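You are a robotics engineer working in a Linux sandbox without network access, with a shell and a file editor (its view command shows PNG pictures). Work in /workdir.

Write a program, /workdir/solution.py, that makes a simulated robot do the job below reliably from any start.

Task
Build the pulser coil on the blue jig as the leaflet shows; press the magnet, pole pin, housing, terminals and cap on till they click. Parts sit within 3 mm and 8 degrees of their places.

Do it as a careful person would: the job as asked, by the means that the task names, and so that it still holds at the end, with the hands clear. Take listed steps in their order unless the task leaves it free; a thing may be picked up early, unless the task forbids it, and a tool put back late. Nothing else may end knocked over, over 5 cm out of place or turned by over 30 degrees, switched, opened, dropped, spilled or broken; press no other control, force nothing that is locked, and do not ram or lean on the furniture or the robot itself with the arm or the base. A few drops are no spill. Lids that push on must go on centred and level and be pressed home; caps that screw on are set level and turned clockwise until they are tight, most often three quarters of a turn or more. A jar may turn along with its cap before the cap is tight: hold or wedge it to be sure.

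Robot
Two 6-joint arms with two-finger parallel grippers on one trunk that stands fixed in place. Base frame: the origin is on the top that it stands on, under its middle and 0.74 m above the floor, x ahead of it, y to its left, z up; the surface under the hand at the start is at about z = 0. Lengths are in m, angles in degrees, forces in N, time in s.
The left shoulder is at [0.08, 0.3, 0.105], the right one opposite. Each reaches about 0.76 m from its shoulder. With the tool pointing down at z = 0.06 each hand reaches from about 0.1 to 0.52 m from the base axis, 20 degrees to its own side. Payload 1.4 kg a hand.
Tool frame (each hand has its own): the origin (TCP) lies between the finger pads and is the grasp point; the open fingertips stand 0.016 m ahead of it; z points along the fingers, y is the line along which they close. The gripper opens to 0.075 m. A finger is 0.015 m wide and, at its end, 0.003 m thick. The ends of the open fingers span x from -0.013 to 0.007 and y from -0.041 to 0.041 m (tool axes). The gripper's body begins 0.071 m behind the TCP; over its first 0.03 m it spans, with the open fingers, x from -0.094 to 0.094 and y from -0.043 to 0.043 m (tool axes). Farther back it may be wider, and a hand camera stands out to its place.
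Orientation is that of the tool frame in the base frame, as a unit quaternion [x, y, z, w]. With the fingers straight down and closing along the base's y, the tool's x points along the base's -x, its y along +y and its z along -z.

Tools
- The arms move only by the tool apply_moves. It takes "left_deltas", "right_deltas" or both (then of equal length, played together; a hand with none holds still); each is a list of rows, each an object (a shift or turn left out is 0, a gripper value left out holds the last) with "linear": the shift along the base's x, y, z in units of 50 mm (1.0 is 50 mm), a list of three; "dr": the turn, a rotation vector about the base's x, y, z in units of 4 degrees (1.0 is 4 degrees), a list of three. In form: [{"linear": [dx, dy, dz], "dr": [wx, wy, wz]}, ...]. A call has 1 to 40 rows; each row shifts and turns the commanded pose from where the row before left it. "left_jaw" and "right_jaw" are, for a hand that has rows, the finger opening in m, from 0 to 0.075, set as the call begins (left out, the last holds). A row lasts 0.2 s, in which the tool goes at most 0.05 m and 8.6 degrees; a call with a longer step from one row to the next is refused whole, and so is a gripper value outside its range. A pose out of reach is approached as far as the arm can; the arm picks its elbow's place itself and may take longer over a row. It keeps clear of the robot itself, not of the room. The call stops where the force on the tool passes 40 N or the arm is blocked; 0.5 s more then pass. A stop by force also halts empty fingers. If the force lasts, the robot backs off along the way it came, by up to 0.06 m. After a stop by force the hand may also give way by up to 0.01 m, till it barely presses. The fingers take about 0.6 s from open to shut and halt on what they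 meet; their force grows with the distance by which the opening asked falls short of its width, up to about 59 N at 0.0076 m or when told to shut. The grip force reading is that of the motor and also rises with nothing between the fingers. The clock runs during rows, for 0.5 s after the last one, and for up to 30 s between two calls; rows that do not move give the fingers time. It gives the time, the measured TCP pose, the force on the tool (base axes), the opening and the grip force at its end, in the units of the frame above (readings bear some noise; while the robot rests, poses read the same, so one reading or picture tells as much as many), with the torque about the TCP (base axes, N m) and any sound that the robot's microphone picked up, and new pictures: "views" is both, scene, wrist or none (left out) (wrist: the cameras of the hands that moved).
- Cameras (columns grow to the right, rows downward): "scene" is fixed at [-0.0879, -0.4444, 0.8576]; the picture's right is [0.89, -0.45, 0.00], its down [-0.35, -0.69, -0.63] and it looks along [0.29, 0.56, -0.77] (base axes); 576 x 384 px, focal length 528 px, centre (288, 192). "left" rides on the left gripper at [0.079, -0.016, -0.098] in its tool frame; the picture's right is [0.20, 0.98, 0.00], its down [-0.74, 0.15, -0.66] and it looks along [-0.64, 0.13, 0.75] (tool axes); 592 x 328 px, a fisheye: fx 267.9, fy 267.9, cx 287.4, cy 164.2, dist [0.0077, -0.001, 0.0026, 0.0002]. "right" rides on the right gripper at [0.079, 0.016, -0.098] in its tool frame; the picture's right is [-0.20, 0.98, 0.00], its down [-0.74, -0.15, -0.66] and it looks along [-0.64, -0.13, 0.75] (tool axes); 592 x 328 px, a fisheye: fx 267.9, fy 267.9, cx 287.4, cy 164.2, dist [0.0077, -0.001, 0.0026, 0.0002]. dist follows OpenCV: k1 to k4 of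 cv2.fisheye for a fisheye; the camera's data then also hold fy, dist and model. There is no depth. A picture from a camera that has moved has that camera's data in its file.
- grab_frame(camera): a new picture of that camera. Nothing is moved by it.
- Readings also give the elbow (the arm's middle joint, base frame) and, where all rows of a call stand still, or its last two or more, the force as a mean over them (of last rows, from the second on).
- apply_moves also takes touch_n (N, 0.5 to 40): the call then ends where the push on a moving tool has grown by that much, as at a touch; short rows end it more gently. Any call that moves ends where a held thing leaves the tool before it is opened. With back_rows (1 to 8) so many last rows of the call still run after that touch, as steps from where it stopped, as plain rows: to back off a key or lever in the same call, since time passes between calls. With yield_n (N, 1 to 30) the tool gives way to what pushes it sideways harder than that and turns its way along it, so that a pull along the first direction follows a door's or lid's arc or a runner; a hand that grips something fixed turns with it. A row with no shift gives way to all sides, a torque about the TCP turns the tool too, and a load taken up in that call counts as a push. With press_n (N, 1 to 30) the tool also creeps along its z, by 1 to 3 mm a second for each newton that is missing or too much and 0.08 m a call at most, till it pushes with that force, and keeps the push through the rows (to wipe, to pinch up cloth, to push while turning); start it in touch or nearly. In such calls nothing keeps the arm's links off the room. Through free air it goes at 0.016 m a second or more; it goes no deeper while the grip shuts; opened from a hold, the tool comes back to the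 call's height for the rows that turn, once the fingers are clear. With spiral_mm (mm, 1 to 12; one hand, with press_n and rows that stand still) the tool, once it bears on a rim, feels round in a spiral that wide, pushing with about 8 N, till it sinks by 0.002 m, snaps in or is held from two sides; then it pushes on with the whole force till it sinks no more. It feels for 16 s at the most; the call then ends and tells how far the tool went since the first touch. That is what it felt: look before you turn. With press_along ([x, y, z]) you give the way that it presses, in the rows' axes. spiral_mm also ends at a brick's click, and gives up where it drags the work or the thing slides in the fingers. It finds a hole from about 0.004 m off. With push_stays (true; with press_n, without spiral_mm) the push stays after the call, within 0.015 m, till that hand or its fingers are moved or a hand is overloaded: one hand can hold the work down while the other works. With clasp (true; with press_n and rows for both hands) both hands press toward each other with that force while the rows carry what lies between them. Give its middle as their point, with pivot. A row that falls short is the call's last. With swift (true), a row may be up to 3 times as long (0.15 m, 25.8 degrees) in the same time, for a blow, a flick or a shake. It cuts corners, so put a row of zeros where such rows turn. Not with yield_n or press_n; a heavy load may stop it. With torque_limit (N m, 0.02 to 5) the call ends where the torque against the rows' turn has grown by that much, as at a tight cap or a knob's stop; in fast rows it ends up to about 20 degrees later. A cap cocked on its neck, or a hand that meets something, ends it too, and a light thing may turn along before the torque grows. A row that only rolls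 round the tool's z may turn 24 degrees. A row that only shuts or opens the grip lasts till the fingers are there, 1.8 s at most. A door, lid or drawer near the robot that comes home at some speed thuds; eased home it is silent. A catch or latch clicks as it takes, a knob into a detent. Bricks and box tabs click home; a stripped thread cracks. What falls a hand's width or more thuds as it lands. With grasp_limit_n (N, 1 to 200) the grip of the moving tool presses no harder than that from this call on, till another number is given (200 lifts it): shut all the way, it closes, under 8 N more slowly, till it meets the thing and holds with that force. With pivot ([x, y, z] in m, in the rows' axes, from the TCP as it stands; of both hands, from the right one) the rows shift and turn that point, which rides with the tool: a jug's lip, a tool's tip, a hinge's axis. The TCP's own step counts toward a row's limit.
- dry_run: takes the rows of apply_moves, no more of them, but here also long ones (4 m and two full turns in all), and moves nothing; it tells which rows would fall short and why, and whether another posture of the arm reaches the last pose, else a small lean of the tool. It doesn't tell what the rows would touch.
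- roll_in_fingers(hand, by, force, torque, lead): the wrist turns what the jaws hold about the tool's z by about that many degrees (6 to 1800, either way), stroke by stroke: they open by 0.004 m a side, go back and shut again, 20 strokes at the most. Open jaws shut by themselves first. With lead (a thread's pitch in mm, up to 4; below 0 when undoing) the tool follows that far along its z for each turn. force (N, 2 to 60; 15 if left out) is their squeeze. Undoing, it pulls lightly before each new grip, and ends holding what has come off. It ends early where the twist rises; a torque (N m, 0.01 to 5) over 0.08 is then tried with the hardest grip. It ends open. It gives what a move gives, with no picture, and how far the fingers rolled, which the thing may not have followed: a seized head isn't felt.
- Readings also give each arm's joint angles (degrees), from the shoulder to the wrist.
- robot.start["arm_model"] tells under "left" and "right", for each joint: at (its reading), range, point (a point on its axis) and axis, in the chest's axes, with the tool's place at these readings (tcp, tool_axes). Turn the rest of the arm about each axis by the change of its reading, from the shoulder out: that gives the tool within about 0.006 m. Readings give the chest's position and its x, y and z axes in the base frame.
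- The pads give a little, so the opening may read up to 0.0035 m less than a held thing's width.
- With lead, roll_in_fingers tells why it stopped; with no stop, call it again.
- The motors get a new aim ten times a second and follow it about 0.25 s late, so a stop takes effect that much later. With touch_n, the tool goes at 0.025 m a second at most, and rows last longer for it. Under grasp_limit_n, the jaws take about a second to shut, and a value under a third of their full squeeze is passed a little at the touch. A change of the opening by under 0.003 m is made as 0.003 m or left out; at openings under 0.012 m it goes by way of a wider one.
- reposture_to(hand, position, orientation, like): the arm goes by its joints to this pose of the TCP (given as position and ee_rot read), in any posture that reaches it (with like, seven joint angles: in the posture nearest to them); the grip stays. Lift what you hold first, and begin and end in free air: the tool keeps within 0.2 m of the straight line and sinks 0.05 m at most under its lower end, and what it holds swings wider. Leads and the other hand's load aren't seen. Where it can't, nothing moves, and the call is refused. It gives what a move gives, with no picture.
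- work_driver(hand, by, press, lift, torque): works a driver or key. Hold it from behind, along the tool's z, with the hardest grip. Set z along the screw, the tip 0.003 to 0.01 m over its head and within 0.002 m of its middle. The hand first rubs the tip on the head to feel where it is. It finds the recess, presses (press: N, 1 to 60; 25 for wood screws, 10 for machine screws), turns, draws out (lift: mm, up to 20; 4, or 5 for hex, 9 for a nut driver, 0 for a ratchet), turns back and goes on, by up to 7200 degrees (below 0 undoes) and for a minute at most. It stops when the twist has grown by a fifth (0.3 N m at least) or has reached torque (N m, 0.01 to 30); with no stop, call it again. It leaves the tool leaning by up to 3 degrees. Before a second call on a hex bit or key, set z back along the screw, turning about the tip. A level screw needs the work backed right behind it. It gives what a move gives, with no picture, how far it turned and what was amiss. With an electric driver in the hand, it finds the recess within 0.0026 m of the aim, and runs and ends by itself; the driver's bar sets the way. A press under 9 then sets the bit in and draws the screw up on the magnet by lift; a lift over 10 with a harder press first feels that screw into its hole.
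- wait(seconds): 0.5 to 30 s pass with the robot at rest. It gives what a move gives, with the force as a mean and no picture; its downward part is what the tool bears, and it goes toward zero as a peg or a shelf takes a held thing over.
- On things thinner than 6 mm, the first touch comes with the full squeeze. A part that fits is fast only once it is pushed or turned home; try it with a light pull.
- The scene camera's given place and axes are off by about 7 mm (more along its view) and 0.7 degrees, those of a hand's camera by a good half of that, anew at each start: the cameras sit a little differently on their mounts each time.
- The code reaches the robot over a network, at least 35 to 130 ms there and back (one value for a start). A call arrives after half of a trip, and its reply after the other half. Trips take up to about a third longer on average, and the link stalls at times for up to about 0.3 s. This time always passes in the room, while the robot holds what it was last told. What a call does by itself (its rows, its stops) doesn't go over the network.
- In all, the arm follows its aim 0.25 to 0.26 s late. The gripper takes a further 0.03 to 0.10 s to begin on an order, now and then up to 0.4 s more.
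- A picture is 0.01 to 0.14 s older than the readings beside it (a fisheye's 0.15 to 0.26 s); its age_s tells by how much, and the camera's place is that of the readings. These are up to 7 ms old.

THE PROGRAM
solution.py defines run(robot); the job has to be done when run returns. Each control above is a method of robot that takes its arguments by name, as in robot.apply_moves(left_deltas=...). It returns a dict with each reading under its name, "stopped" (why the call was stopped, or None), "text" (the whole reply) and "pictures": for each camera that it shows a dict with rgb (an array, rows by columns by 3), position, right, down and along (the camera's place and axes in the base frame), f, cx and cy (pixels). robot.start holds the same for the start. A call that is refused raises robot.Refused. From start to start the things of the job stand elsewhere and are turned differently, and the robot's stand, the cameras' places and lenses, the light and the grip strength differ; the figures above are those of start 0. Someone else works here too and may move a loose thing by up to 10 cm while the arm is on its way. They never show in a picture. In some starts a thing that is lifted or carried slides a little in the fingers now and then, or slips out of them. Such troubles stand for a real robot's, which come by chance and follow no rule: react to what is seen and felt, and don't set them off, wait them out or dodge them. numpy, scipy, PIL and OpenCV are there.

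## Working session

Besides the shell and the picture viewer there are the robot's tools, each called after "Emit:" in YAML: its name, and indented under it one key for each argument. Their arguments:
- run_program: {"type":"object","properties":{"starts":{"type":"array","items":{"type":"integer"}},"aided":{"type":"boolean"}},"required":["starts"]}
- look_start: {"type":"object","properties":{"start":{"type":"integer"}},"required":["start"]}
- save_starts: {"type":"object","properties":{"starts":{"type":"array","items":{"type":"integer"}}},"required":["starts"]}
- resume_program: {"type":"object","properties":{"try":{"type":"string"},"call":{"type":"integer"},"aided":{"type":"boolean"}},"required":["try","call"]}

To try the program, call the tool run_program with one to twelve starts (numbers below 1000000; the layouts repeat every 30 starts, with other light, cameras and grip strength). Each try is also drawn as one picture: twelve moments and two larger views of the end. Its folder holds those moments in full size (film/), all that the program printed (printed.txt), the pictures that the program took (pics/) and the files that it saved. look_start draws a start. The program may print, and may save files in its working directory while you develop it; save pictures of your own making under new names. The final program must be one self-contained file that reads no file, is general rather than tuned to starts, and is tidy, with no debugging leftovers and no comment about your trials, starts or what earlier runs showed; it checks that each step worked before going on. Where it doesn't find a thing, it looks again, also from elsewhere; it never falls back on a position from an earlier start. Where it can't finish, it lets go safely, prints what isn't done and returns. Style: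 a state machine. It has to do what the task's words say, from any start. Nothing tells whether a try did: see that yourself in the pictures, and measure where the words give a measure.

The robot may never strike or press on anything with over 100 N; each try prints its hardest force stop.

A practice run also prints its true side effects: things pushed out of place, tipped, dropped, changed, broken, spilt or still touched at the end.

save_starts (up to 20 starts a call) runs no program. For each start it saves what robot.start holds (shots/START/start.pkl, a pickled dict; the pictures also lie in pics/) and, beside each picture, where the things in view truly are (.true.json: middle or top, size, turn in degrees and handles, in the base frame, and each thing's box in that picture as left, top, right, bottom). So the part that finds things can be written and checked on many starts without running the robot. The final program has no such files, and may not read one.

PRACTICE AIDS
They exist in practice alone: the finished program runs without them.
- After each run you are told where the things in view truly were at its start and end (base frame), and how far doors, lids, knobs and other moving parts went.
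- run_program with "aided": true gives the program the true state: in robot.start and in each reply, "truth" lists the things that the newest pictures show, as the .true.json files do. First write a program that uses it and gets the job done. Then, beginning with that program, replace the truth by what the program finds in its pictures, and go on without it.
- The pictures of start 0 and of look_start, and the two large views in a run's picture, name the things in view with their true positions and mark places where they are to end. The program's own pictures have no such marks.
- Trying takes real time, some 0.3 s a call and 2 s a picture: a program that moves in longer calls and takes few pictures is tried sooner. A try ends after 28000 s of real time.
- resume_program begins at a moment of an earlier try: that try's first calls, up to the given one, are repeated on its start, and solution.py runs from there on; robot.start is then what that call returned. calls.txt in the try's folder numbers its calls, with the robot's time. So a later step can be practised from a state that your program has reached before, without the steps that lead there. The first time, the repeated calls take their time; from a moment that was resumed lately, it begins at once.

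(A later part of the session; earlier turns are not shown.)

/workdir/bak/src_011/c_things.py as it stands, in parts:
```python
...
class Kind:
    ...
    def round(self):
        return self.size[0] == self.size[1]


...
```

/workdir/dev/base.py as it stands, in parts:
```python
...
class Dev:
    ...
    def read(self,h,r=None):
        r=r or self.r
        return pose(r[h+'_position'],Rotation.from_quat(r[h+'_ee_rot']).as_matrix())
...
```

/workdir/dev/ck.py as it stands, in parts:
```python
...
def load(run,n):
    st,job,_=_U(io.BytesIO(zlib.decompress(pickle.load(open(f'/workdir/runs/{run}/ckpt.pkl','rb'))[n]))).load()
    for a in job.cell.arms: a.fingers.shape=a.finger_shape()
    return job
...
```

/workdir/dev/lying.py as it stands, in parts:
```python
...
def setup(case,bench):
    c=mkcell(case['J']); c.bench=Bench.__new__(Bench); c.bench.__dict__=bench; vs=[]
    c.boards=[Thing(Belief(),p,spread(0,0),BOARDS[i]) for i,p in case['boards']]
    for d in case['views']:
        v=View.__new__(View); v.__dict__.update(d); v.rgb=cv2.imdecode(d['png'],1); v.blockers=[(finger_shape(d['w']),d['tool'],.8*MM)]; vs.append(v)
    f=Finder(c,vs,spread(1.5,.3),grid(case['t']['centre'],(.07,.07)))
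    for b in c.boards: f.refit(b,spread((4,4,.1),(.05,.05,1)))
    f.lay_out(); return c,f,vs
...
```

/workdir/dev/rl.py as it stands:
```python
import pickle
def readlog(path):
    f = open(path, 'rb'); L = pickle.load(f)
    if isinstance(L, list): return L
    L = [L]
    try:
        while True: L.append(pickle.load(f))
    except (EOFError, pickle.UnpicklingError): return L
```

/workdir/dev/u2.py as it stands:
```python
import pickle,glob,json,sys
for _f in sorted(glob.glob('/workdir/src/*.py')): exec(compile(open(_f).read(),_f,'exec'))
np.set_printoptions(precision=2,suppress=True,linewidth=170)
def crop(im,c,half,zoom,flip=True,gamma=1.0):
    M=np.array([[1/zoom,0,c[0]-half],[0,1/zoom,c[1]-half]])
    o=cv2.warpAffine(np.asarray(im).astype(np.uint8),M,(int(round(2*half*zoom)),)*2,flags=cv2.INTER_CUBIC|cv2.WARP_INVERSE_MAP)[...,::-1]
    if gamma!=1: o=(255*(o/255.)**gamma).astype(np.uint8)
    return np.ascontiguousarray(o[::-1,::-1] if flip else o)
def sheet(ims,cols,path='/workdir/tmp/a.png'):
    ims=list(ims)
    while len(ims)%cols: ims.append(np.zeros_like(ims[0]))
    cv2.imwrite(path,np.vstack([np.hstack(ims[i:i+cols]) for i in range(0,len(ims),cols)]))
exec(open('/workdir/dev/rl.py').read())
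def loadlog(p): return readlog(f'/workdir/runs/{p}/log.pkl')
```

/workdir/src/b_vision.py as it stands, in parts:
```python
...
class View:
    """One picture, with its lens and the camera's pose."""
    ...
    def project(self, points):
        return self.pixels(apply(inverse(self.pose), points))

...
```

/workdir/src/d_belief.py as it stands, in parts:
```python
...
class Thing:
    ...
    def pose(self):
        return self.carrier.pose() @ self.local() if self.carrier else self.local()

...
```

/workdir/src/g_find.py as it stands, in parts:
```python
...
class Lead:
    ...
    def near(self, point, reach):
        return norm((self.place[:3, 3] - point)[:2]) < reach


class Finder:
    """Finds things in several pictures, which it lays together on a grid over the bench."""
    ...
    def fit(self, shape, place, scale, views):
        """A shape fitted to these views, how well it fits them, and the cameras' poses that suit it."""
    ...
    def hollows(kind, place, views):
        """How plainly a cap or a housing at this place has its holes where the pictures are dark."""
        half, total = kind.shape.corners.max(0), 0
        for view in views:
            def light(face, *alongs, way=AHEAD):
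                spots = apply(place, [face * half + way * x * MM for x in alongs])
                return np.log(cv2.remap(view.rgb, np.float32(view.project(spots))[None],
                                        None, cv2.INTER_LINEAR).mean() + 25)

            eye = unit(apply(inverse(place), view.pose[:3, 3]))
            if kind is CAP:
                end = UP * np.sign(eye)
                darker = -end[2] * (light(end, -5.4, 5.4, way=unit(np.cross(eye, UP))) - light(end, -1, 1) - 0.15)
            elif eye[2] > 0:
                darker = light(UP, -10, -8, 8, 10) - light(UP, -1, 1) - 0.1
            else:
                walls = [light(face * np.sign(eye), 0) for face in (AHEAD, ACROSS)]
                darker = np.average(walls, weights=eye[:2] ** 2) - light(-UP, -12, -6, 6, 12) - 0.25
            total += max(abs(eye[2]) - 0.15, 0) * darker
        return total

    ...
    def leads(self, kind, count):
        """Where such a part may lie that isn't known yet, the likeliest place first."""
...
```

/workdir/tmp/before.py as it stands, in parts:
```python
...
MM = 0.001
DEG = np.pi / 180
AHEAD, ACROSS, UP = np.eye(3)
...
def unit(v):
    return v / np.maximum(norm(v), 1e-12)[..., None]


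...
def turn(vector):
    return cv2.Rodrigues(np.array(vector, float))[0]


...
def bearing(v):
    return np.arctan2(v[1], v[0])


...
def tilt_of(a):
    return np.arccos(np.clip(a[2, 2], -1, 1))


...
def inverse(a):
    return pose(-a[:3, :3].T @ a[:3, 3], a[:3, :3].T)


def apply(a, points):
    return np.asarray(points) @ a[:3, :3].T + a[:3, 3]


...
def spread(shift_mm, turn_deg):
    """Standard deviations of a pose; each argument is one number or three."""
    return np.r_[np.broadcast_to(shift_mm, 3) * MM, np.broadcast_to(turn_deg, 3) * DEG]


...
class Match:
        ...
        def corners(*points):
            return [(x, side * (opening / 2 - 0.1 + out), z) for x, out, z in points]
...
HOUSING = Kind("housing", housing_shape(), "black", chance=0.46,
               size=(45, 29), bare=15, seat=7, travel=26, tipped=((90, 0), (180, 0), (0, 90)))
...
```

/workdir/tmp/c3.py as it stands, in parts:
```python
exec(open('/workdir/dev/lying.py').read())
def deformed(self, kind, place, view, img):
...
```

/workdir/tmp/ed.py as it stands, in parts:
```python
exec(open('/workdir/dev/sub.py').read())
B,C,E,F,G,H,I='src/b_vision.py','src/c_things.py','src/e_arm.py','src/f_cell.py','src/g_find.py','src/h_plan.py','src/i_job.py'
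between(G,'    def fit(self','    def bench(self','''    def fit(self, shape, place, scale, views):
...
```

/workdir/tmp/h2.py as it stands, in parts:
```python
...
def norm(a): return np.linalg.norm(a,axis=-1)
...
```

```bash
cd /workdir && dev/q 039_start376 455 900 | cut -c1-170 | grep -v -i "sight\|move" | head -120
```

```text
[461] grip 44.50 44.3 
[461] == CARRY housing
[463] @@ drop housing from [10.9 -259.5 105.1]
[464] !!! setback dropped
[464] == RECOVER housing
[467] == INSPECT housing
[473] lead housing 0.34 [-1 -293 15] t90 h99
[473] == INSPECT housing
[479] lead housing 0.22 [-1 -294 15] t89 h99
[479] == GRASP housing
[481] plan right at [288.9 -286.4 15] t89 lean 0 heading 9 40 cost 5.74 risk 0.00 spot [208 -56.2 22.5] 0
[484] housing ok 0.63 at [-2.8 -293.6 14.9] t89.8 true [2 -290 15] 90
[489] housing ok 0.60 at [-2.6 -293.9 14.8] t90.1 true [2 -290 15] 90
[493] grip 29.20 45.2 
[493] == SET_DOWN housing
[499] floor True tips [7 7.7] [0.1 0.4 4.1] 7.40
[502] == INSPECT housing
[511] lead housing 0.24 [-82 -67 15] t90 h130
[511] == GRASP housing
[513] plan right at [208.3 -59.6 14.8] t90 lean 36 heading -230 55 cost 12.66 risk 0.00 spot [392 -40.2 34.4] -36
[516] bracket ok 0.53 at [-0.2 -0.3 21.6] t0.3 true [0 -0 22] 0
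[516] housing ok 0.57 at [-80.5 -66.5 14.9] t90.2 true [-79 -66 15] 90
[522] housing ok 0.59 at [-80.7 -66.4 15] t89.6 true [-79 -66 15] 90
[529] grip 44.50 44.7 
[529] == SET_DOWN housing
[531] ## stopped in row 23 (right hand): the held thing left the tool; the commanded pose is now the measured one stopped in row 23 (right hand): the held thing left the 
[531] !!! setback the right arm was stopped
[531] == RECOVER housing
[535] == INSPECT housing
[544] lead housing 0.19 [50 -79 15] t90 h31
[544] == INSPECT housing
[553] lead housing 0.02 [50 -77 15] t180 h30
[553] == GRASP housing
[555] plan right at [339.7 -70.1 15.2] t180 lean -36 heading -240 39 cost 15.11 risk 0.02 spot [208 -56.2 35.7] 36
[558] bracket ok 0.47 at [0.1 -0.5 21.5] t0.3 true [0 -0 22] 0
[558] housing ok 0.54 at [48 -78.1 15] t179.6 true [49 -77 15] 180
[564] housing ok 0.53 at [48 -78 15] t179.6 true [49 -77 15] 180
[567] grip 28.10 44.5 
[567] == SET_DOWN housing
[572] floor True tips [29 21.8] [0.6 1.6 4] 7.70
[575] == INSPECT housing
[584] lead housing 0.22 [-83 -62 22] t90 h-62
[584] == GRASP housing
[588] plan left at [207.1 -54.9 22.5] t90 lean 0 heading -62 39 cost 8.58 risk 0.00 spot [168 39.8 30.2] 0
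[591] housing ok 0.51 at [-83 -62.7 22.6] t89.9 true [-81 -62 23] 90
[597] housing ok 0.53 at [-83 -62.6 22.6] t89.7 true [-81 -62 23] 90
[604] grip 28.60 47.6 
[604] == SET_DOWN housing
[609] floor True tips [11.6 12.3] [0 0.3 6.3] 7.40
[612] == INSPECT housing
[623] lead housing 0.17 [-122 38 22] t90 h93
[623] == GRASP housing
[627] plan left at [168.3 45.2 22.5] t90 lean -36 heading -87 39 cost 13.20 risk 0.00 spot [208 -56.2 36.9] 36
[630] housing ok 0.76 at [-121.3 37.4 22.4] t90.7 true [-121 37 23] 90
[636] housing ok 0.65 at [-121.4 37.4 22.5] t90.5 true [-121 37 23] 90
[642] grip 28.30 45.1 
[642] == SET_DOWN housing
[647] floor True tips [33.6 26.2] [-0.7 -0.2 3.1] 9.20
[650] == INSPECT housing
[661] lead housing 0.06 [-77 -61 15] t180 h-57
[661] == GRASP housing
[665] plan left at [213.1 -53.4 15.2] t180 lean 36 heading -147 39 cost 16.06 risk 0.00 spot [168 39.8 35.2] -36
[668] bracket ok 0.60 at [0.1 0.1 21.5] t0.3 true [0 -0 22] 0
[668] housing ok 0.57 at [-77 -60.4 15.1] t178.9 true [-75 -61 15] 180
[673] housing ok 0.63 at [-77.1 -60.4 15.1] t178.5 true [-75 -61 15] 180
[676] grip 28.30 44.8 
[676] == SET_DOWN housing
[680] floor True tips [16.8 25.2] [0.3 5.2 10.7] 6.60
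[683] == INSPECT housing
[694] lead housing 0.18 [-121 33 22] t90 h93
[694] == GRASP housing
[696] plan right at [168.5 40.2 22.5] t90 lean 0 heading -267 39 cost 6.77 risk 0.00 spot [208 -56.2 30.2] 0
[699] housing ok 0.59 at [-122.7 32.8 22.6] t89.9 true [-120 32 23] 90
[705] housing ok 0.43 at [-122.7 33.1 22.6] t89.6 true [-120 32 23] 90
[712] grip 28.10 44.1 
[712] == SET_DOWN housing
[717] floor True tips [12.6 13.2] [-0.3 2.6 5.4] 7.30
[720] == INSPECT housing
[729] lead housing 0.12 [-82 -70 22] t90 h99
[729] == GRASP housing
[733] plan left at [208.2 -62.4 22.5] t90 lean 0 heading -81 39 cost 9.93 risk 0.00 spot [168 39.8 30.2] 0
[736] bracket ok 0.65 at [0.1 -0 21.5] t0.3 true [0 -0 22] 0
[736] housing ok 0.62 at [-81.3 -68.6 22.6] t91.4 true [-80 -69 23] 90
[742] housing ok 0.50 at [-81.3 -68.5 22.6] t91.6 true [-80 -69 23] 90
[749] grip 28.30 44.4 
[749] == SET_DOWN housing
[753] floor True tips [15.4 16] [-0.3 -1.3 7.9] 7.20
[756] == INSPECT housing
[767] lead housing 0.17 [-121 28 22] t90 h112
[767] == GRASP housing
[771] plan left at [169.4 35 22.5] t90 lean -36 heading -68 39 cost 15.24 risk 0.00 spot [208 -56.2 36.9] 36
[774] housing ok 0.71 at [-120.4 26.6 22.5] t90.6 true [-119 27 23] 90
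[780] housing ok 0.56 at [-120.6 26.9 22.5] t90.5 true [-119 27 23] 90
[787] grip 28.30 44.8 
[787] == SET_DOWN housing
[791] floor True tips [31.4 24.1] [-1.2 -0.2 2.8] 7.10
[794] == INSPECT housing
[805] lead housing 0.06 [-79 -63 15] t180 h-58
[805] == GRASP housing
[807] plan right at [211.4 -55.5 15.2] t180 lean 36 heading -238 55 cost 17.97 risk 0.01 spot [168 39.8 27.6] -36
[810] bracket ok 0.54 at [-0 -0.1 21.5] t0.3 true [0 -0 22] 0
[810] housing ok 0.32 at [-78.4 -62.5 15] t180.0 true [-77 -63 15] 180
[816] housing ok 0.32 at [-78.3 -62.5 14.9] t179.4 true [-77 -63 15] 180
[820] grip 44.30 44.6 
[820] == SET_DOWN housing
[825] floor True tips [10.9 19.1] [-0.6 -3 6.9] 7.30
[828] == INSPECT housing
[837] lead housing 0.13 [-124 32 15] t89 h94
[837] == GRASP housing
[839] plan right at [166 39.6 15] t89 lean 0 heading 4 40 cost 9.22 risk 0.00 spot [208 -56.2 22.4] 0
[842] housing ok 0.57 at [-124.5 32.6 14.9] t88.9 true [-123 31 15] 90
[846] housing ok 0.58 at [-124.5 32.6 14.9] t89.0 true [-123 31 15] 90
[853] grip 29.20 45.1 
[853] == SET_DOWN housing
[858] floor True tips [5.5 6.2] [-0.1 0.1 6.2] 7.30
[861] == INSPECT housing
[870] lead housing 0.21 [-83 -63 15] t90 h130
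[870] == GRASP housing
[872] plan right at [207.1 -56 14.9] t90 lean 0 heading 40 40 cost 9.63 risk 0.01 spot [168 39.8 22.5] 0
[875] housing ok 0.72 at [-82.7 -63.6 14.9] t89.9 true [-81 -63 15] 90
```

```bash
cd /workdir && ls tmp/cases | tr '\n' ' '; cat dev/pe.py | head -60; python3 - <<'E'
import json
print(json.load(open('/workdir/shots/5/pics/000_scene.true.json')) if False else '')
import glob
f=glob.glob('/workdir/shots/5/**/*scene*.true.json',recursive=True)
d=json.load(open(f[0]))
d=d if isinstance(d,list) else list(d.values())[0]
print([t for t in d if 'hous' in t['name']])
E
```

```text
032_start240.pkl 032_start241.pkl 032_start242.pkl 032_start243.pkl 032_start248.pkl 032_start250.pkl 032_start252.pkl 032_start253.pkl 032_start265.pkl 032_start268.pkl 033_start244.pkl 033_start245.pkl 033_start246.pkl 033_start254.pkl 033_start255.pkl 033_start257.pkl 033_start258.pkl 033_start259.pkl 033_start260.pkl 033_start269.pkl 034_start247.pkl 034_start249.pkl 034_start251.pkl 034_start256.pkl 034_start257.pkl 034_start261.pkl 034_start262.pkl 034_start263.pkl 034_start264.pkl 034_start285.pkl 036_start300.pkl 036_start303.pkl 036_start306.pkl 036_start309.pkl 036_start312.pkl 036_start316.pkl 036_start323.pkl 036_start324742.pkl # perception eval: pe.py survey|close[,kin...] [runs]   prints true merit / best junk merit (x100)
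exec(open('/workdir/dev/data.py').read())
import time
from multiprocessing import Pool
np.set_printoptions(precision=0,suppress=True,linewidth=170); cv2.setNumThreads(1)
def mkcell(J):
    c=Cell.__new__(Cell); c.belief=Belief(); c.add_jig(J); c.rig=None; from types import SimpleNamespace as N; c.arms=[N(chain=N(foot=np.array([.06,y,0]))) for y in (-.3,.3)]; c.boards,c.loose,c.built,c.bench=[],[],[],None; return c
def judge(kind,L,T,near=None):
    ts=[t for t in T if t['name']==NAMES[kind.name]]
    if not L or not ts: return f'!!{kind.name}:none'
    if near is not None: L=sorted(L,key=lambda l:not l.near(near,.015))
    m,p=L[0].merit,L[0].place
    t=min(ts,key=lambda t:norm(t['centre']-p[:3,3])); e=(p[:3,3]-t['centre'])*1e3; tt=t['tilt']%180 if kind in(MAGNET,BOBBIN) else t['tilt']; dt=tilt_of(p)/DEG-tt
    riv=max([l.merit for l in L if min(norm(u['centre']-l.place[:3,3]) for u in ts)>.02],default=-1)
    bad=norm(e[:2])>18 or abs(e[2])>2.5 or abs(dt)>4
    rank=[f'{i}:{l.merit*100:.0f}' for i,l in enumerate(L) if min(norm(u['centre']-l.place[:3,3]) for u in ts)<.02]
    return (f'!!{rank}' if bad else '')+f'{kind.name[:3]} {m*100:.0f}'+(f'/{riv*100:.0f}' if riv>-.12 else '')+(f' {e} t{tilt_of(p)/DEG:.0f}/{tt}' if bad or tt>3 else '')+(f' h{bearing(p[:3,2])/DEG:.0f}' if tt>45 else '')
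def tile(v,kind,p,txt):
    c=v.project(p[:3,3]); h=max(24,kind.radius*1.5*268/norm(p[:3,3]-v.pose[:3,3])); z=80/h; im=crop(v.rgb,c,h,z,flip=False,gamma=.8)
    for q in ((Outline(v,kind.shape,inverse(v.pose)@p,[]).at[:,::3].reshape(-1,2)-c+h)*z).round().astype(int):
        if 0<=q.min() and q.max()<160: im[q[1],q[0]]=(0,255,255)
    im=np.ascontiguousarray(im[::-1,::-1]); cv2.putText(im,txt,(2,11),0,.4,(255,255,255)); return im
def tiles(f,run,kind,L,T):
    o=[]; t=[t for t in T if t['name']==NAMES[kind.name]]; m,p=(L[0].merit,L[0].place) if L else (0,None)
    for q,txt in ((p,f'{run[-2:]} {kind.name[:3]} {m*100:.0f}'),(pose(min(t,key=lambda t:0 if p is None else norm(t['centre']-p[:3,3]))['centre']) if t else None,'true')):
        vs=[] if q is None else f.best_views(apply(q,kind.shape.corners[::7]),1)
        o.append(tile(vs[0],kind,q,txt) if vs else np.zeros((160,160,3),np.uint8))
    return o
def first_survey(V):
    i=[v.state for v in V].index('SURVEY'); S=[]
    while i<len(V) and V[i].state=='SURVEY': S.append(V[i]); i+=1
    return S
def surveyed(run):
    V,J=load(run); S=first_survey(V); c=mkcell(J)
    f=Finder(c,S,spread(2.5,.5),grid(J[:3,3]*[1,1,0],SURVEYED)); c.bench=f.bench(); f.find_boards()
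    return V,S,c,f
def one(run):
    ims=[]; t0=time.time(); out=[]; V,S,c,f=surveyed(run); T=truths(S)
    if len(c.boards)<2: out.append('!!boards')
    if MODE=='survey':
        out.append(str(c.rig and (apply(c.rig.pose(), c.rig.shape.corners[[0, -1]]) - c.jig.position)[:, :2].ravel() * 1e3))
        for kind in (CAP,TERMINAL,TERMINAL,BRACKET,HOUSING,BOBBIN,MAGNET,PIN):
            L=f.leads(kind,5); out.append(judge(kind,L,T))
            if '!!' in out[-1]: ims+=tiles(f,run,kind,L,T)
            if L and L[0].merit>Lead.LIKELY: c.add_loose(kind,L[0].place)
    else:
        I=[v for v in V if v.state=='INSPECT']; i=0; done=[]
        while i<len(I):
            vs=[I[i]]+[v for v in I[i+1:i+2] if v.kind==I[i].kind and v.n<=I[i].n+4]; i+=len(vs); kind=KIND[NAMES[vs[0].kind]]; T=truths(vs)
            ts=[t for t in T if t['name']==NAMES[kind.name] and t['centre'][2]<.035 and all(norm(v.project(t['centre'])-[287,105])<50 for v in vs)]
            if not ts or (ONLY and kind.name[:3] not in ONLY) or len(vs)<2: continue
            t=min(ts,key=lambda t:norm(vs[0].project(t['centre'])-[287,105])); c.loose=[]
            if sum(norm(t['centre']-d)<.003 for d in done)>=1+bool(ONLY): continue
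            done.append(t['centre'])
            f=Finder(c,vs,spread(1.5,.3),grid(t['centre'],(.07,.07)))
            for b in c.boards: f.refit(b,spread((4,4,.1),(.05,.05,1)))
            f.lay_out()
            for k in (CAP,TERMINAL,BRACKET,HOUSING,BOBBIN,MAGNET,PIN):
                if k is not kind and not any(u['name']==NAMES[k.name] and norm(u['centre']-t['centre'])<.09 for u in T): continue
                L=f.leads(k,2)
Traceback (most recent call last):
  File "<stdin>", line 7, in <module>
TypeError: 'float' object is not iterable
```

```bash
cd /workdir && time python3 dev/lying.py collect 039_start376 039_start369 '037_start3*' 2>&1 | tail -3; python3 - <<'E'
import pickle,glob
for p in sorted(glob.glob('/workdir/tmp/cases/*.pkl')):
    b,cs=pickle.load(open(p,'rb'))
    for c in cs:
        if c['kind']=='housing' and c['t']['tilt']>45: print(c['run'],c['n'],len(c['views']),{k:v for k,v in c['t'].items() if k not in('box',)})
E
```

```text
[22, 17, 15, 18, 13, 21, 12, 10, 18, 13, 18, 5]
033_start245 671 2 {'name': 'coil housing', 'centre': array([ 0.46482598, -0.17498409,  0.015     ]), 'size': [0.045, 0.029, 0.03], 'yaw': 147.0, 'tilt': 90, 'foot_top_z': [0.0, 0.029]}
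033_start245 700 2 {'name': 'coil housing', 'centre': array([0.19782598, 0.00301591, 0.015     ]), 'size': [0.045, 0.029, 0.03], 'yaw': 174.0, 'tilt': 90, 'foot_top_z': [0.0, 0.029]}
033_start254 298 2 {'name': 'coil housing', 'centre': array([0.40386198, 0.07189476, 0.015     ]), 'size': [0.045, 0.029, 0.03], 'yaw': -21.0, 'tilt': 90, 'foot_top_z': [0.0, 0.029]}
037_start340 1123 3 {'name': 'coil housing', 'centre': array([ 0.41523342, -0.07102346,  0.015     ]), 'size': [0.045, 0.029, 0.03], 'yaw': 77.0, 'tilt': 90, 'foot_top_z': [0.0, 0.029]}
037_start340 1156 3 {'name': 'coil housing', 'centre': array([ 0.20023342, -0.01502346,  0.015     ]), 'size': [0.045, 0.029, 0.03], 'yaw': 46.0, 'tilt': 90, 'foot_top_z': [0.0, 0.029]}
039_start369 377 3 {'name': 'coil housing', 'centre': array([ 0.14550879, -0.08657717,  0.015     ]), 'size': [0.045, 0.029, 0.03], 'yaw': 158.0, 'tilt': 180, 'foot_top_z': [0.0, 0.031]}
039_start369 415 3 {'name': 'coil housing', 'centre': array([ 0.21950879, -0.02357717,  0.023     ]), 'size': [0.045, 0.029, 0.03], 'yaw': 81.0, 'tilt': 90, 'foot_top_z': [0.0, 0.045]}
039_start369 450 3 {'name': 'coil housing', 'centre': array([0.25450879, 0.03442283, 0.023     ]), 'size': [0.045, 0.029, 0.03], 'yaw': 125.0, 'tilt': 90, 'foot_top_z': [0.0, 0.045]}
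039_start369 491 3 {'name': 'coil housing', 'centre': array([ 0.20350879, -0.01857717,  0.023     ]), 'size': [0.045, 0.029, 0.03], 'yaw': 84.0, 'tilt': 90, 'foot_top_z': [0.0, 0.045]}
039_start369 527 3 {'name': 'coil housing', 'centre': array([ 0.26550879, -0.05457717,  0.023     ]), 'size': [0.045, 0.029, 0.03], 'yaw': 51.0, 'tilt': 90, 'foot_top_z': [0.0, 0.045]}
039_start376 476 2 {'name': 'coil housing', 'centre': array([ 0.29196585, -0.2826786 ,  0.015     ]), 'size': [0.045, 0.029, 0.03], 'yaw': 10.0, 'tilt': 90, 'foot_top_z': [0.0, 0.029]}
039_start376 505 3 {'name': 'coil housing', 'centre': array([ 0.21096585, -0.0586786 ,  0.015     ]), 'size': [0.045, 0.029, 0.03], 'yaw': 40.0, 'tilt': 90, 'foot_top_z': [0.0, 0.029]}
039_start376 547 3 {'name': 'coil housing', 'centre': array([ 0.33896585, -0.0696786 ,  0.015     ]), 'size': [0.045, 0.029, 0.03], 'yaw': -59.0, 'tilt': 180, 'foot_top_z': [0.0, 0.031]}
039_start376 578 3 {'name': 'coil housing', 'centre': array([ 0.20896585, -0.0546786 ,  0.023     ]), 'size': [0.045, 0.029, 0.03], 'yaw': 119.0, 'tilt': 90, 'foot_top_z': [0.0, 0.045]}
039_start376 617 3 {'name': 'coil housing', 'centre': array([0.16896585, 0.0443214 , 0.023     ]), 'size': [0.045, 0.029, 0.03], 'yaw': 93.0, 'tilt': 90, 'foot_top_z': [0.0, 0.045]}
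039_start376 655 3 {'name': 'coil housing', 'centre': array([ 0.21496585, -0.0536786 ,  0.015     ]), 'size': [0.045, 0.029, 0.03], 'yaw': -147.0, 'tilt': 180, 'foot_top_z': [0.0, 0.031]}
039_start376 688 3 {'name': 'coil housing', 'centre': array([0.16996585, 0.0393214 , 0.023     ]), 'size': [0.045, 0.029, 0.03], 'yaw': 94.0, 'tilt': 90, 'foot_top_z': [0.0, 0.045]}
039_start376 723 3 {'name': 'coil housing', 'centre': array([ 0.20996585, -0.0616786 ,  0.023     ]), 'size': [0.045, 0.029, 0.03], 'yaw': 99.0, 'tilt': 90, 'foot_top_z': [0.0, 0.045]}
039_start376 761 3 {'name': 'coil housing', 'centre': array([0.17096585, 0.0343214 , 0.023     ]), 'size': [0.045, 0.029, 0.03], 'yaw': 113.0, 'tilt': 90, 'foot_top_z': [0.0, 0.045]}
039_start376 799 3 {'name': 'coil housing', 'centre': array([ 0.21296585, -0.0556786 ,  0.015     ]), 'size': [0.045, 0.029, 0.03], 'yaw': -147.0, 'tilt': 180, 'foot_top_z': [0.0, 0.031]}
039_start376 831 3 {'name': 'coil housing', 'centre': array([0.16696585, 0.0383214 , 0.015     ]), 'size': [0.045, 0.029, 0.03], 'yaw': -175.0, 'tilt': 90, 'foot_top_z': [0.0, 0.029]}
039_start376 864 3 {'name': 'coil housing', 'centre': array([ 0.20896585, -0.0556786 ,  0.015     ]), 'size': [0.045, 0.029, 0.03], 'yaw': -140.0, 'tilt': 90, 'foot_top_z': [0.0, 0.029]}
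real	0m38.802s
user	1m12.329s
sys	0m3.091s
```

```bash
cd /workdir && cat > dev/hous.py <<'E'
# lying housings: direction check
import sys; _a=sys.argv; sys.argv=['x']
exec(open('/workdir/dev/lying.py').read())
def ev(a):
    path,i=a; bench,cases=pickle.load(open(path,'rb')); case=cases[i]; t=case['t']; c,f,vs=setup(case,bench)
    L=[l for l in f.leads(HOUSING,4) if l.near(t['centre'],.02)]; p=L[0].place
    part,m,cams=f.fit(HOUSING.shape,p,spread((2.5,2.5,.5),(.7,.7,6)),vs); vs=list(map(View.moved_to,vs,cams)); p=part.pose()
    hs=[[Finder.hollows(HOUSING,p@pose(rotation=turn(AHEAD*k*np.pi/2)),[v]) for v in vs] for k in range(4)]
    ez=[unit(apply(inverse(p),v.pose[:3,3]))[2] for v in vs]
    txt=f"{case['run'][-3:]}:{case['n']} yaw {t['yaw']} t{t['tilt']} est t{tilt_of(p)/DEG:.0f} h{bearing(p[:3,2])/DEG:.0f} m{L[0].merit:.2f} ez {np.round(ez,2).tolist()} H {np.round(hs,2).tolist()}"
    def raw(v):
        c=v.project(p[:3,3]); h=max(24,HOUSING.radius*1.3*268/norm(p[:3,3]-v.pose[:3,3])); im=np.ascontiguousarray(crop(v.rgb,c,h,80/h,flip=False,gamma=.6)[::-1,::-1]); cv2.putText(im,f"{case['run'][-3:]}:{case['n']} {unit(apply(inverse(p),v.pose[:3,3]))[2]:.1f}",(2,11),0,.4,(255,255,0)); return im
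    return txt,[raw(v) for v in (vs+vs)[:3]]
A=[(p,i) for p in sorted(glob.glob('/workdir/tmp/cases/*.pkl')) for i,c in enumerate(pickle.load(open(p,'rb'))[1]) if c['kind']=='housing' and 45<c['t']['tilt']<135]
with Pool(2) as P: R=P.map(ev,A,1)
for t,_ in R: print(t)
sheet(sum((i for _,i in R),[]),9)
E
python3 dev/hous.py
```

```text
245:671 yaw 147.0 t90 est t89 h58 m0.18 ez [-0.15, -0.56] H [[-0.0, 0.14], [-0.28, -0.57], [-0.0, -0.0], [-0.04, -0.05]]
245:700 yaw 174.0 t90 est t90 h85 m0.14 ez [-0.44, -0.6] H [[0.03, 0.21], [-0.31, -0.65], [-0.02, -0.05], [-0.06, -0.07]]
254:298 yaw -21.0 t90 est t89 h-113 m0.22 ez [0.27, -0.27] H [[-0.02, 0.03], [-0.07, -0.06], [-0.03, -0.01], [-0.33, -0.44]]
340:1123 yaw 77.0 t90 est t91 h166 m0.32 ez [0.62, 0.41, 0.54] H [[0.08, -0.02, 0.03], [-0.05, -0.05, -0.05], [0.01, -0.06, -0.02], [-0.57, -0.31, -0.43]]
340:1156 yaw 46.0 t90 est t90 h134 m0.28 ez [0.02, -0.46, 0.34] H [[0.0, 0.09, 0.02], [-0.11, -0.03, -0.07], [0.0, -0.04, -0.02], [-0.28, -0.34, -0.28]]
369:415 yaw 81.0 t90 est t90 h81 m0.31 ez [-0.08, 0.39, 0.65] H [[0.0, 0.01, 0.01], [0.02, -0.03, 0.0], [0.0, 0.01, -0.05], [-0.05, -0.04, 0.0]]
369:450 yaw 125.0 t90 est t91 h124 m0.23 ez [0.46, 0.59, 0.2] H [[0.07, 0.06, 0.0], [-0.07, 0.0, -0.03], [-0.03, 0.12, -0.01], [-0.03, 0.0, -0.04]]
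369:491 yaw 84.0 t90 est t90 h-96 m0.21 ez [0.26, 0.59, -0.04] H [[0.02, 0.08, 0.0], [-0.01, 0.0, -0.09], [0.0, -0.0, 0.0], [-0.01, 0.0, -0.01]]
369:527 yaw 51.0 t90 est t90 h50 m0.06 ez [-0.58, -0.53, -0.4] H [[0.08, 0.15, -0.0], [-0.04, -0.02, -0.05], [-0.04, 0.0, -0.0], [-0.01, -0.03, -0.04]]
376:476 yaw 10.0 t90 est t90 h99 m0.22 ez [0.31, -0.21] H [[0.0, 0.01], [-0.01, -0.05], [-0.06, -0.01], [-0.28, -0.44]]
376:505 yaw 40.0 t90 est t90 h130 m0.24 ez [0.3, -0.22, 0.53] H [[0.0, 0.03, 0.07], [-0.07, -0.05, -0.07], [-0.01, -0.01, 0.03], [-0.3, -0.35, -0.49]]
376:578 yaw 119.0 t90 est t90 h-62 m0.22 ez [-0.0, 0.48, -0.3] H [[0.0, 0.09, 0.08], [-0.02, -0.03, -0.04], [0.0, 0.08, 0.0], [0.03, -0.02, -0.05]]
376:617 yaw 93.0 t90 est t90 h93 m0.17 ez [-0.29, -0.61, 0.03] H [[-0.05, 0.1, 0.0], [-0.01, 0.0, -0.06], [-0.02, -0.21, 0.0], [-0.06, 0.0, -0.06]]
376:688 yaw 94.0 t90 est t90 h93 m0.18 ez [-0.31, -0.65, 0.0] H [[-0.05, 0.1, 0.0], [-0.04, -0.0, -0.02], [-0.02, -0.25, 0.0], [-0.02, -0.0, -0.05]]
376:723 yaw 99.0 t90 est t90 h99 m0.12 ez [-0.22, -0.6, 0.11] H [[-0.03, 0.12, 0.0], [-0.04, -0.02, -0.03], [0.01, -0.0, 0.0], [-0.05, -0.01, -0.04]]
376:761 yaw 113.0 t90 est t90 h112 m0.16 ez [-0.24, -0.59, 0.09] H [[-0.03, 0.08, 0.0], [-0.03, -0.02, -0.04], [0.01, 0.02, 0.0], [-0.04, -0.01, -0.04]]
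376:831 yaw -175.0 t90 est t89 h94 m0.13 ez [-0.38, -0.53, -0.09] H [[0.03, 0.18, 0.0], [-0.04, -0.1, -0.07], [-0.02, -0.03, 0.0], [-0.37, -0.72, -0.37]]
376:864 yaw -140.0 t90 est t89 h130 m0.21 ez [0.25, -0.28, 0.51] H [[0.0, 0.06, 0.07], [-0.07, -0.03, -0.06], [-0.03, -0.02, 0.01], [-0.24, -0.42, -0.36]]
```

View /workdir/tmp/o.png

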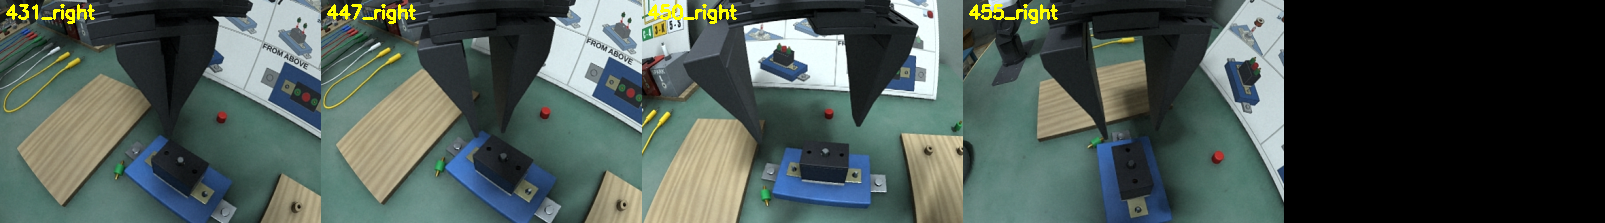

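```bash
cd /workdir && grep -n "def sheet" -A6 dev/*.py | head -30; ls -t tmp/*.png | head -3
```

```text
dev/u2.py:9:def sheet(ims,cols,path='/workdir/tmp/a.png'):
dev/u2.py-10-    ims=list(ims)
dev/u2.py-11-    while len(ims)%cols: ims.append(np.zeros_like(ims[0]))
dev/u2.py-12-    cv2.imwrite(path,np.vstack([np.hstack(ims[i:i+cols]) for i in range(0,len(ims),cols)]))
dev/u2.py-13-exec(open('/workdir/dev/rl.py').read())
dev/u2.py-14-def loadlog(p): return readlog(f'/workdir/runs/{p}/log.pkl')
--
dev/ut.py:8:def sheet(ims,cols,path='/workdir/tmp/a.png'):
dev/ut.py-9-    ims=list(ims)
dev/ut.py-10-    while len(ims)%cols: ims.append(np.zeros_like(ims[0]))
dev/ut.py-11-    cv2.imwrite(path,np.vstack([np.hstack(ims[i:i+cols]) for i in range(0,len(ims),cols)]))
dev/ut.py-12-def loadlog(p): return pickle.load(open(f'/workdir/runs/{p}/log.pkl','rb'))
dev/ut.py-13-exec(open('/workdir/dev/fit.py').read())
tmp/a.png
tmp/o.png
tmp/o2.png
```

View /workdir/tmp/a.png

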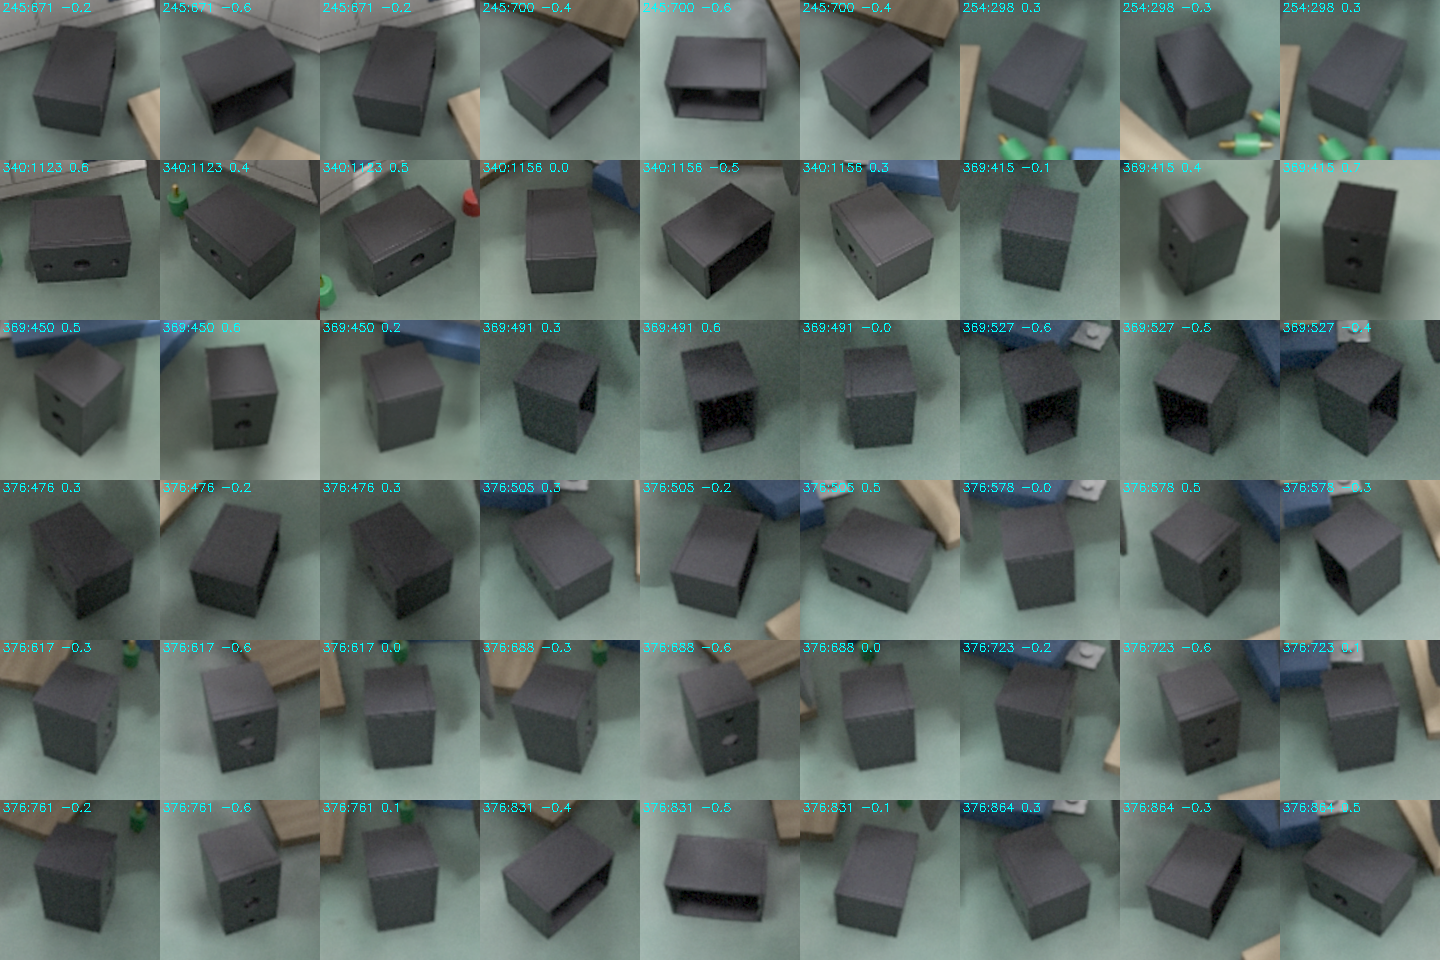

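```bash
cd /workdir; cat > dev/hous2.py <<'E'
# saves housing cases with true orientation: tmp/hous.pkl
import sys; _a=sys.argv; sys.argv=['x']
exec(open('/workdir/dev/lying.py').read())
WRONG={('369',491),('376',617),('376',688),('376',723),('376',761)}
def ev(a):
    path,i=a; bench,cases=pickle.load(open(path,'rb')); case=cases[i]; t=case['t']; c,f,vs=setup(case,bench)
    L=[l for l in f.leads(HOUSING,4) if l.near(t['centre'],.02)]
    if not L or abs(tilt_of(L[0].place)/DEG-t['tilt'])>10: print('bad',case['run'],case['n'],t['tilt'],L and tilt_of(L[0].place)/DEG); return None
    p=L[0].place
    if (case['run'][-3:],case['n']) in WRONG: p=p@pose(rotation=turn(AHEAD*np.pi))
    part,m,cams=f.fit(HOUSING.shape,p,spread((2.5,2.5,.5),(.7,.7,6)),vs); vs=list(map(View.moved_to,vs,cams)); p=part.pose()
    return f"{case['run'][-3:]}:{case['n']}",p,[{k:getattr(v,k) for k in ('focal','centre','fisheye','pose','rgb')} for v in vs]
A=[(p,i) for p in sorted(glob.glob('/workdir/tmp/cases/*.pkl')) for i,c in enumerate(pickle.load(open(p,'rb'))[1]) if c['kind']=='housing']
with Pool(2) as P: R=[r for r in P.map(ev,A,1) if r]
print(len(R)); pickle.dump(R,open('/workdir/tmp/hous.pkl','wb'))
E
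time python3 dev/hous2.py
cat > tmp/h3.py <<'E'
exec(open('/workdir/dev/u2.py').read())
R=pickle.load(open('/workdir/tmp/hous.pkl','rb')); half=HOUSING.shape.corners.max(0)
def V(d): v=View.__new__(View); v.__dict__.update(d); return v
out={'open':[],'top':[],'side':[]}
G=np.array(list(product(np.linspace(-.7,.7,7),repeat=3)))
for name,p,ds in R:
  for v in map(V,ds):
    eye=unit(apply(inverse(p),v.pose[:3,3]))
    def lights(i):
        g=G.copy(); g[:,i]=np.sign(eye[i])
        return np.log(cv2.remap(cv2.blur(v.rgb,(3,3)),np.float32(v.project(apply(p,g*half)))[None],None,cv2.INTER_LINEAR)[0].mean(1)+8)
    for i in (1,2):
        if abs(eye[i])<.25: continue
        walls=[np.median(lights(j)) for j in range(3) if j!=i and abs(eye[j])>.22]
        if not walls: continue
        L=lights(i)
        out['side' if i==1 else 'top' if eye[2]>0 else 'open'].append((name,round(tilt_of(p)/DEG/90),abs(eye[i]),min(walls)-np.percentile(L,30),np.percentile(L,85)-np.percentile(L,25)))
for k,o in out.items():
    for q in (0,1,2):
        a=np.array([x[2:] for x in o if x[1]==q])
        if len(a): print(k,q,len(a),'dark',np.percentile(a[:,1],[0,10,50,90,100]).round(2),'spread',np.percentile(a[:,2],[0,10,50,90,100]).round(2),'sum',np.percentile(a[:,2]+a[:,1],[0,10,50,90,100]).round(2))
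E
python3 tmp/h3.py
```

```text
65
open 1 14 dark [0.54 0.71 1.14 1.37 1.54] spread [0.21 0.32 0.91 1.18 1.25] sum [0.77 1.45 1.84 2.52 2.78]
open 2 12 dark [0.72 0.76 1.1  1.22 1.23] spread [0.14 0.19 0.48 1.08 1.09] sum [0.92 1.01 1.57 2.23 2.29]
top 0 89 dark [-0.77 -0.6  -0.36 -0.11 -0.03] spread [0.06 0.1  0.22 0.43 0.57] sum [-0.67 -0.4  -0.14  0.29  0.44]
top 1 21 dark [-0.49 -0.3   0.28  0.81  0.86] spread [0.07 0.08 0.11 0.17 0.22] sum [-0.38 -0.15  0.41  0.91  1.  ]
side 0 65 dark [-0.5  -0.07  0.34  0.65  0.77] spread [0.03 0.07 0.1  0.18 0.37] sum [-0.4   0.    0.47  0.83  0.95]
side 1 42 dark [-1.17 -0.94 -0.25  0.32  0.48] spread [0.03 0.05 0.11 0.39 0.62] sum [-1.13 -0.66 -0.03  0.39  0.56]
side 2 8 dark [-1.5  -1.21 -0.87 -0.63 -0.63] spread [0.06 0.07 0.09 0.14 0.15] sum [-1.35 -1.12 -0.78 -0.54 -0.53]
real	5m12.987s
user	10m4.244s
sys	0m1.934s
```

```bash
cd /workdir && cat > tmp/h3.py <<'E'
exec(open('/workdir/dev/u2.py').read())
R=pickle.load(open('/workdir/tmp/hous.pkl','rb')); half=HOUSING.shape.corners.max(0)
def V(d): v=View.__new__(View); v.__dict__.update(d); return v
out={'open':[],'top':[],'side':[]}
G=np.array(list(product(np.linspace(-.7,.7,7),repeat=3)))
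for name,p,ds in R:
  for v in map(V,ds):
    eye=unit(apply(inverse(p),v.pose[:3,3]))
    def lights(i):
        g=G.copy(); g[:,i]=np.sign(eye[i])
        return np.log(cv2.remap(v.rgb,np.float32(v.project(apply(p,g*half)))[None],None,cv2.INTER_LINEAR)[0].mean(1)+8)
    for i in (1,2):
        if abs(eye[i])<.25: continue
        walls=[np.median(lights(j)) for j in range(3) if j!=i]; w=[eye[j]**2 for j in range(3) if j!=i]
        L=lights(i); lo=np.percentile(L,25)
        out['side' if i==1 else 'top' if eye[2]>0 else 'open'].append((name,round(tilt_of(p)/DEG/90),abs(eye[i]),np.average(walls,weights=w)-lo,np.log(np.median(v.rgb.mean(-1))+8)-lo,np.percentile(L,90)-lo))
for k,o in out.items():
    for q in (0,1,2):
        a=np.array([x[2:] for x in o if x[1]==q])
        if len(a): print(k,q,len(a),*[np.percentile(x,[0,10,50,90,100]).round(2) for x in (a[:,1],a[:,2],a[:,3],a[:,1]+a[:,3])])
E
python3 tmp/h3.py
```

```text
open 1 14 [0.94 1.03 1.27 1.53 1.59] [1.83 1.97 2.17 2.31 2.4 ] [0.27 0.34 0.98 1.26 1.3 ] [1.22 1.61 2.21 2.66 2.83]
open 2 12 [0.76 0.92 1.18 1.27 1.39] [2.23 2.27 2.37 2.46 2.54] [0.23 0.24 0.87 1.15 1.16] [1.16 1.24 1.95 2.38 2.44]
top 0 89 [-0.74 -0.51 -0.28 -0.04  0.06] [0.21 0.83 1.03 1.18 1.38] [0.07 0.12 0.24 0.47 0.65] [-0.65 -0.3  -0.02  0.4   0.56]
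top 1 21 [-0.15 -0.07  0.36  0.78  0.88] [0.83 0.99 1.29 1.52 1.67] [0.09 0.1  0.14 0.19 0.25] [-0.01  0.05  0.53  0.99  1.  ]
side 0 65 [-0.23  0.2   0.42  0.69  0.84] [0.86 1.08 1.36 1.64 1.84] [0.06 0.09 0.13 0.23 0.39] [-0.15  0.32  0.57  0.89  1.07]
side 1 42 [-1.   -0.44 -0.1   0.38  0.5 ] [0.54 0.83 1.15 1.3  1.38] [0.06 0.08 0.14 0.41 0.67] [-0.82 -0.32  0.25  0.48  0.61]
side 2 8 [-1.07 -0.89 -0.67 -0.47 -0.41] [0.91 1.12 1.36 1.56 1.57] [0.06 0.08 0.12 0.17 0.18] [-0.89 -0.77 -0.53 -0.37 -0.24]
```

```bash
cd /workdir && cat > tmp/h3.py <<'E'
exec(open('/workdir/dev/u2.py').read())
R=pickle.load(open('/workdir/tmp/hous.pkl','rb')); half=HOUSING.shape.corners.max(0)
def V(d): v=View.__new__(View); v.__dict__.update(d); return v
for C in (25,8):
  out={'open':[],'top':[],'side':[]}
  for name,p0,ds in R:
   for view in map(V,ds):
    for k in range(4):
        place=p0@pose(rotation=turn(AHEAD*k*np.pi/2))
        eye=unit(apply(inverse(place),view.pose[:3,3]))
        if eye[2]>-.22: continue
        def light(face, *alongs, way=AHEAD):
            spots = apply(place, [face * half + way * x * MM for x in alongs])
            return np.log(cv2.remap(view.rgb, np.float32(view.project(spots))[None], None, cv2.INTER_LINEAR).mean() + C)
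        walls = np.average([light(face * np.sign(eye), 0) for face in (AHEAD, ACROSS)], weights=eye[:2] ** 2)
        inside = np.percentile([light(np.r_[0,y,-1], x) for x in (-12,-6,0,6,12) for y in (-.4,0,.4)],25)
        bg=np.log(np.median(view.rgb[::8,::8])+C)
        out[['open','side','top','side'][k]].append((name,round(tilt_of(p0)/DEG/90),walls-inside,bg-inside,walls+bg-2*inside))
  for k,o in out.items():
    for q in (0,1,2):
        a=np.array([x[2:] for x in o if x[1]==q])
        if len(a): print(C,k,q,len(a),*[np.percentile(x,[0,10,50,90,100]).round(2) for x in a.T])
E
python3 tmp/h3.py
```

```text
25 open 1 14 [0.52 0.55 0.59 0.92 0.95] [1.12 1.26 1.38 1.45 1.58] [1.69 1.81 2.02 2.33 2.48]
25 open 2 12 [0.38 0.46 0.62 0.7  0.78] [1.42 1.43 1.49 1.59 1.66] [1.81 1.9  2.11 2.26 2.45]
25 top 0 89 [-0.53 -0.35 -0.18 -0.02  0.11] [0.17 0.64 0.78 0.88 1.08] [-0.37  0.33  0.59  0.8   1.06]
25 top 1 22 [-0.1  -0.08  0.22  0.52  0.56] [0.63 0.76 0.93 1.08 1.17] [0.54 0.69 1.2  1.57 1.7 ]
25 side 0 68 [-0.7  -0.58 -0.42 -0.26 -0.12] [0.65 0.79 0.99 1.17 1.24] [0.05 0.23 0.57 0.88 1.11]
25 side 1 42 [-0.73 -0.44 -0.09  0.24  0.35] [0.44 0.61 0.87 0.97 1.07] [-0.29  0.28  0.82  1.19  1.43]
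25 side 2 9 [-0.6  -0.51 -0.35 -0.22 -0.18] [0.71 0.79 0.97 1.11 1.12] [0.11 0.32 0.56 0.89 0.93]
8 open 1 14 [0.94 0.96 1.14 1.57 1.61] [1.64 1.86 2.13 2.29 2.41] [2.58 2.82 3.43 3.78 3.98]
8 open 2 12 [0.78 0.94 1.24 1.36 1.48] [2.21 2.28 2.36 2.52 2.58] [2.99 3.22 3.61 3.84 4.06]
8 top 0 89 [-0.72 -0.55 -0.29 -0.05  0.14] [0.2  0.81 1.01 1.16 1.42] [-0.52  0.31  0.72  1.04  1.37]
8 top 1 22 [-0.19 -0.11  0.34  0.77  0.83] [0.81 0.97 1.24 1.5  1.63] [0.67 0.87 1.7  2.25 2.4 ]
8 side 0 68 [-1.36 -1.21 -0.87 -0.62 -0.35] [0.88 1.02 1.32 1.63 1.85] [-0.3  -0.08  0.45  0.97  1.5 ]
8 side 1 42 [-1.23 -0.75 -0.13  0.36  0.51] [0.56 0.78 1.15 1.27 1.39] [-0.67  0.23  1.02  1.6   1.89]
8 side 2 9 [-1.14 -1.04 -0.71 -0.51 -0.43] [0.91 1.   1.31 1.56 1.58] [-0.24  0.17  0.51  1.04  1.15]
```

```bash
cd /workdir && python3 - <<'E'
p='src/g_find.py'; s=open(p).read()
old="""                darker = np.average(walls, weights=eye[:2] ** 2) - light(-UP, -12, -6, 6, 12) - 0.25
"""
new="""                inside = np.percentile([light(ACROSS * y - UP, x) for x in (-12, -6, 0, 6, 12) for y in (-0.4, 0.4)], 25)
                around = np.log(np.median(view.rgb[::8, ::8]) + 25)
                darker = np.average(walls, weights=eye[:2] ** 2) + around - 2 * inside - 1.65
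"""
assert old in s; open(p,'w').write(s.replace(old,new))
E
awk 'length>120' src/*.py
cat > tmp/h4.py <<'E'
exec(open('/workdir/dev/u2.py').read())
R=pickle.load(open('/workdir/tmp/hous.pkl','rb'))
def V(d): v=View.__new__(View); v.__dict__.update(d); return v
o={0:[],1:[],2:[]}
for name,p0,ds in R:
  for n in (2,3)[:len(ds)-1]:
    H=[Finder.hollows(HOUSING,p0@pose(rotation=turn(AHEAD*k*np.pi/2)),map(V,ds[:n])) for k in range(4)]
    o[round(tilt_of(p0)/DEG/90)].append((round(float(H[0]-max(H[1:])),2),name))
for q in o: print(q,len(o[q]),sorted(o[q])[:12])
E
python3 tmp/h4.py
```

```text
                inside = np.percentile([light(ACROSS * y - UP, x) for x in (-12, -6, 0, 6, 12) for y in (-0.4, 0.4)], 25)
0 46 [(0.66, '331:724'), (0.72, '260:286'), (0.72, '376:440'), (0.76, '263:308'), (0.77, '241:256'), (0.77, '242:261'), (0.77, '254:334'), (0.78, '257:360'), (0.79, '257:364'), (0.8, '369:288'), (0.82, '334:282'), (0.84, '255:462')]
1 32 [(-0.23, '376:688'), (-0.19, '376:688'), (-0.17, '376:617'), (-0.11, '376:617'), (0.06, '369:491'), (0.06, '369:491'), (0.06, '376:723'), (0.07, '376:476'), (0.07, '376:761'), (0.09, '369:415'), (0.09, '376:723'), (0.11, '254:298')]
2 8 [(0.32, '376:547'), (0.48, '369:377'), (0.55, '376:655'), (0.58, '376:799'), (0.64, '376:547'), (0.86, '376:655'), (0.89, '369:377'), (1.11, '376:799')]
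```

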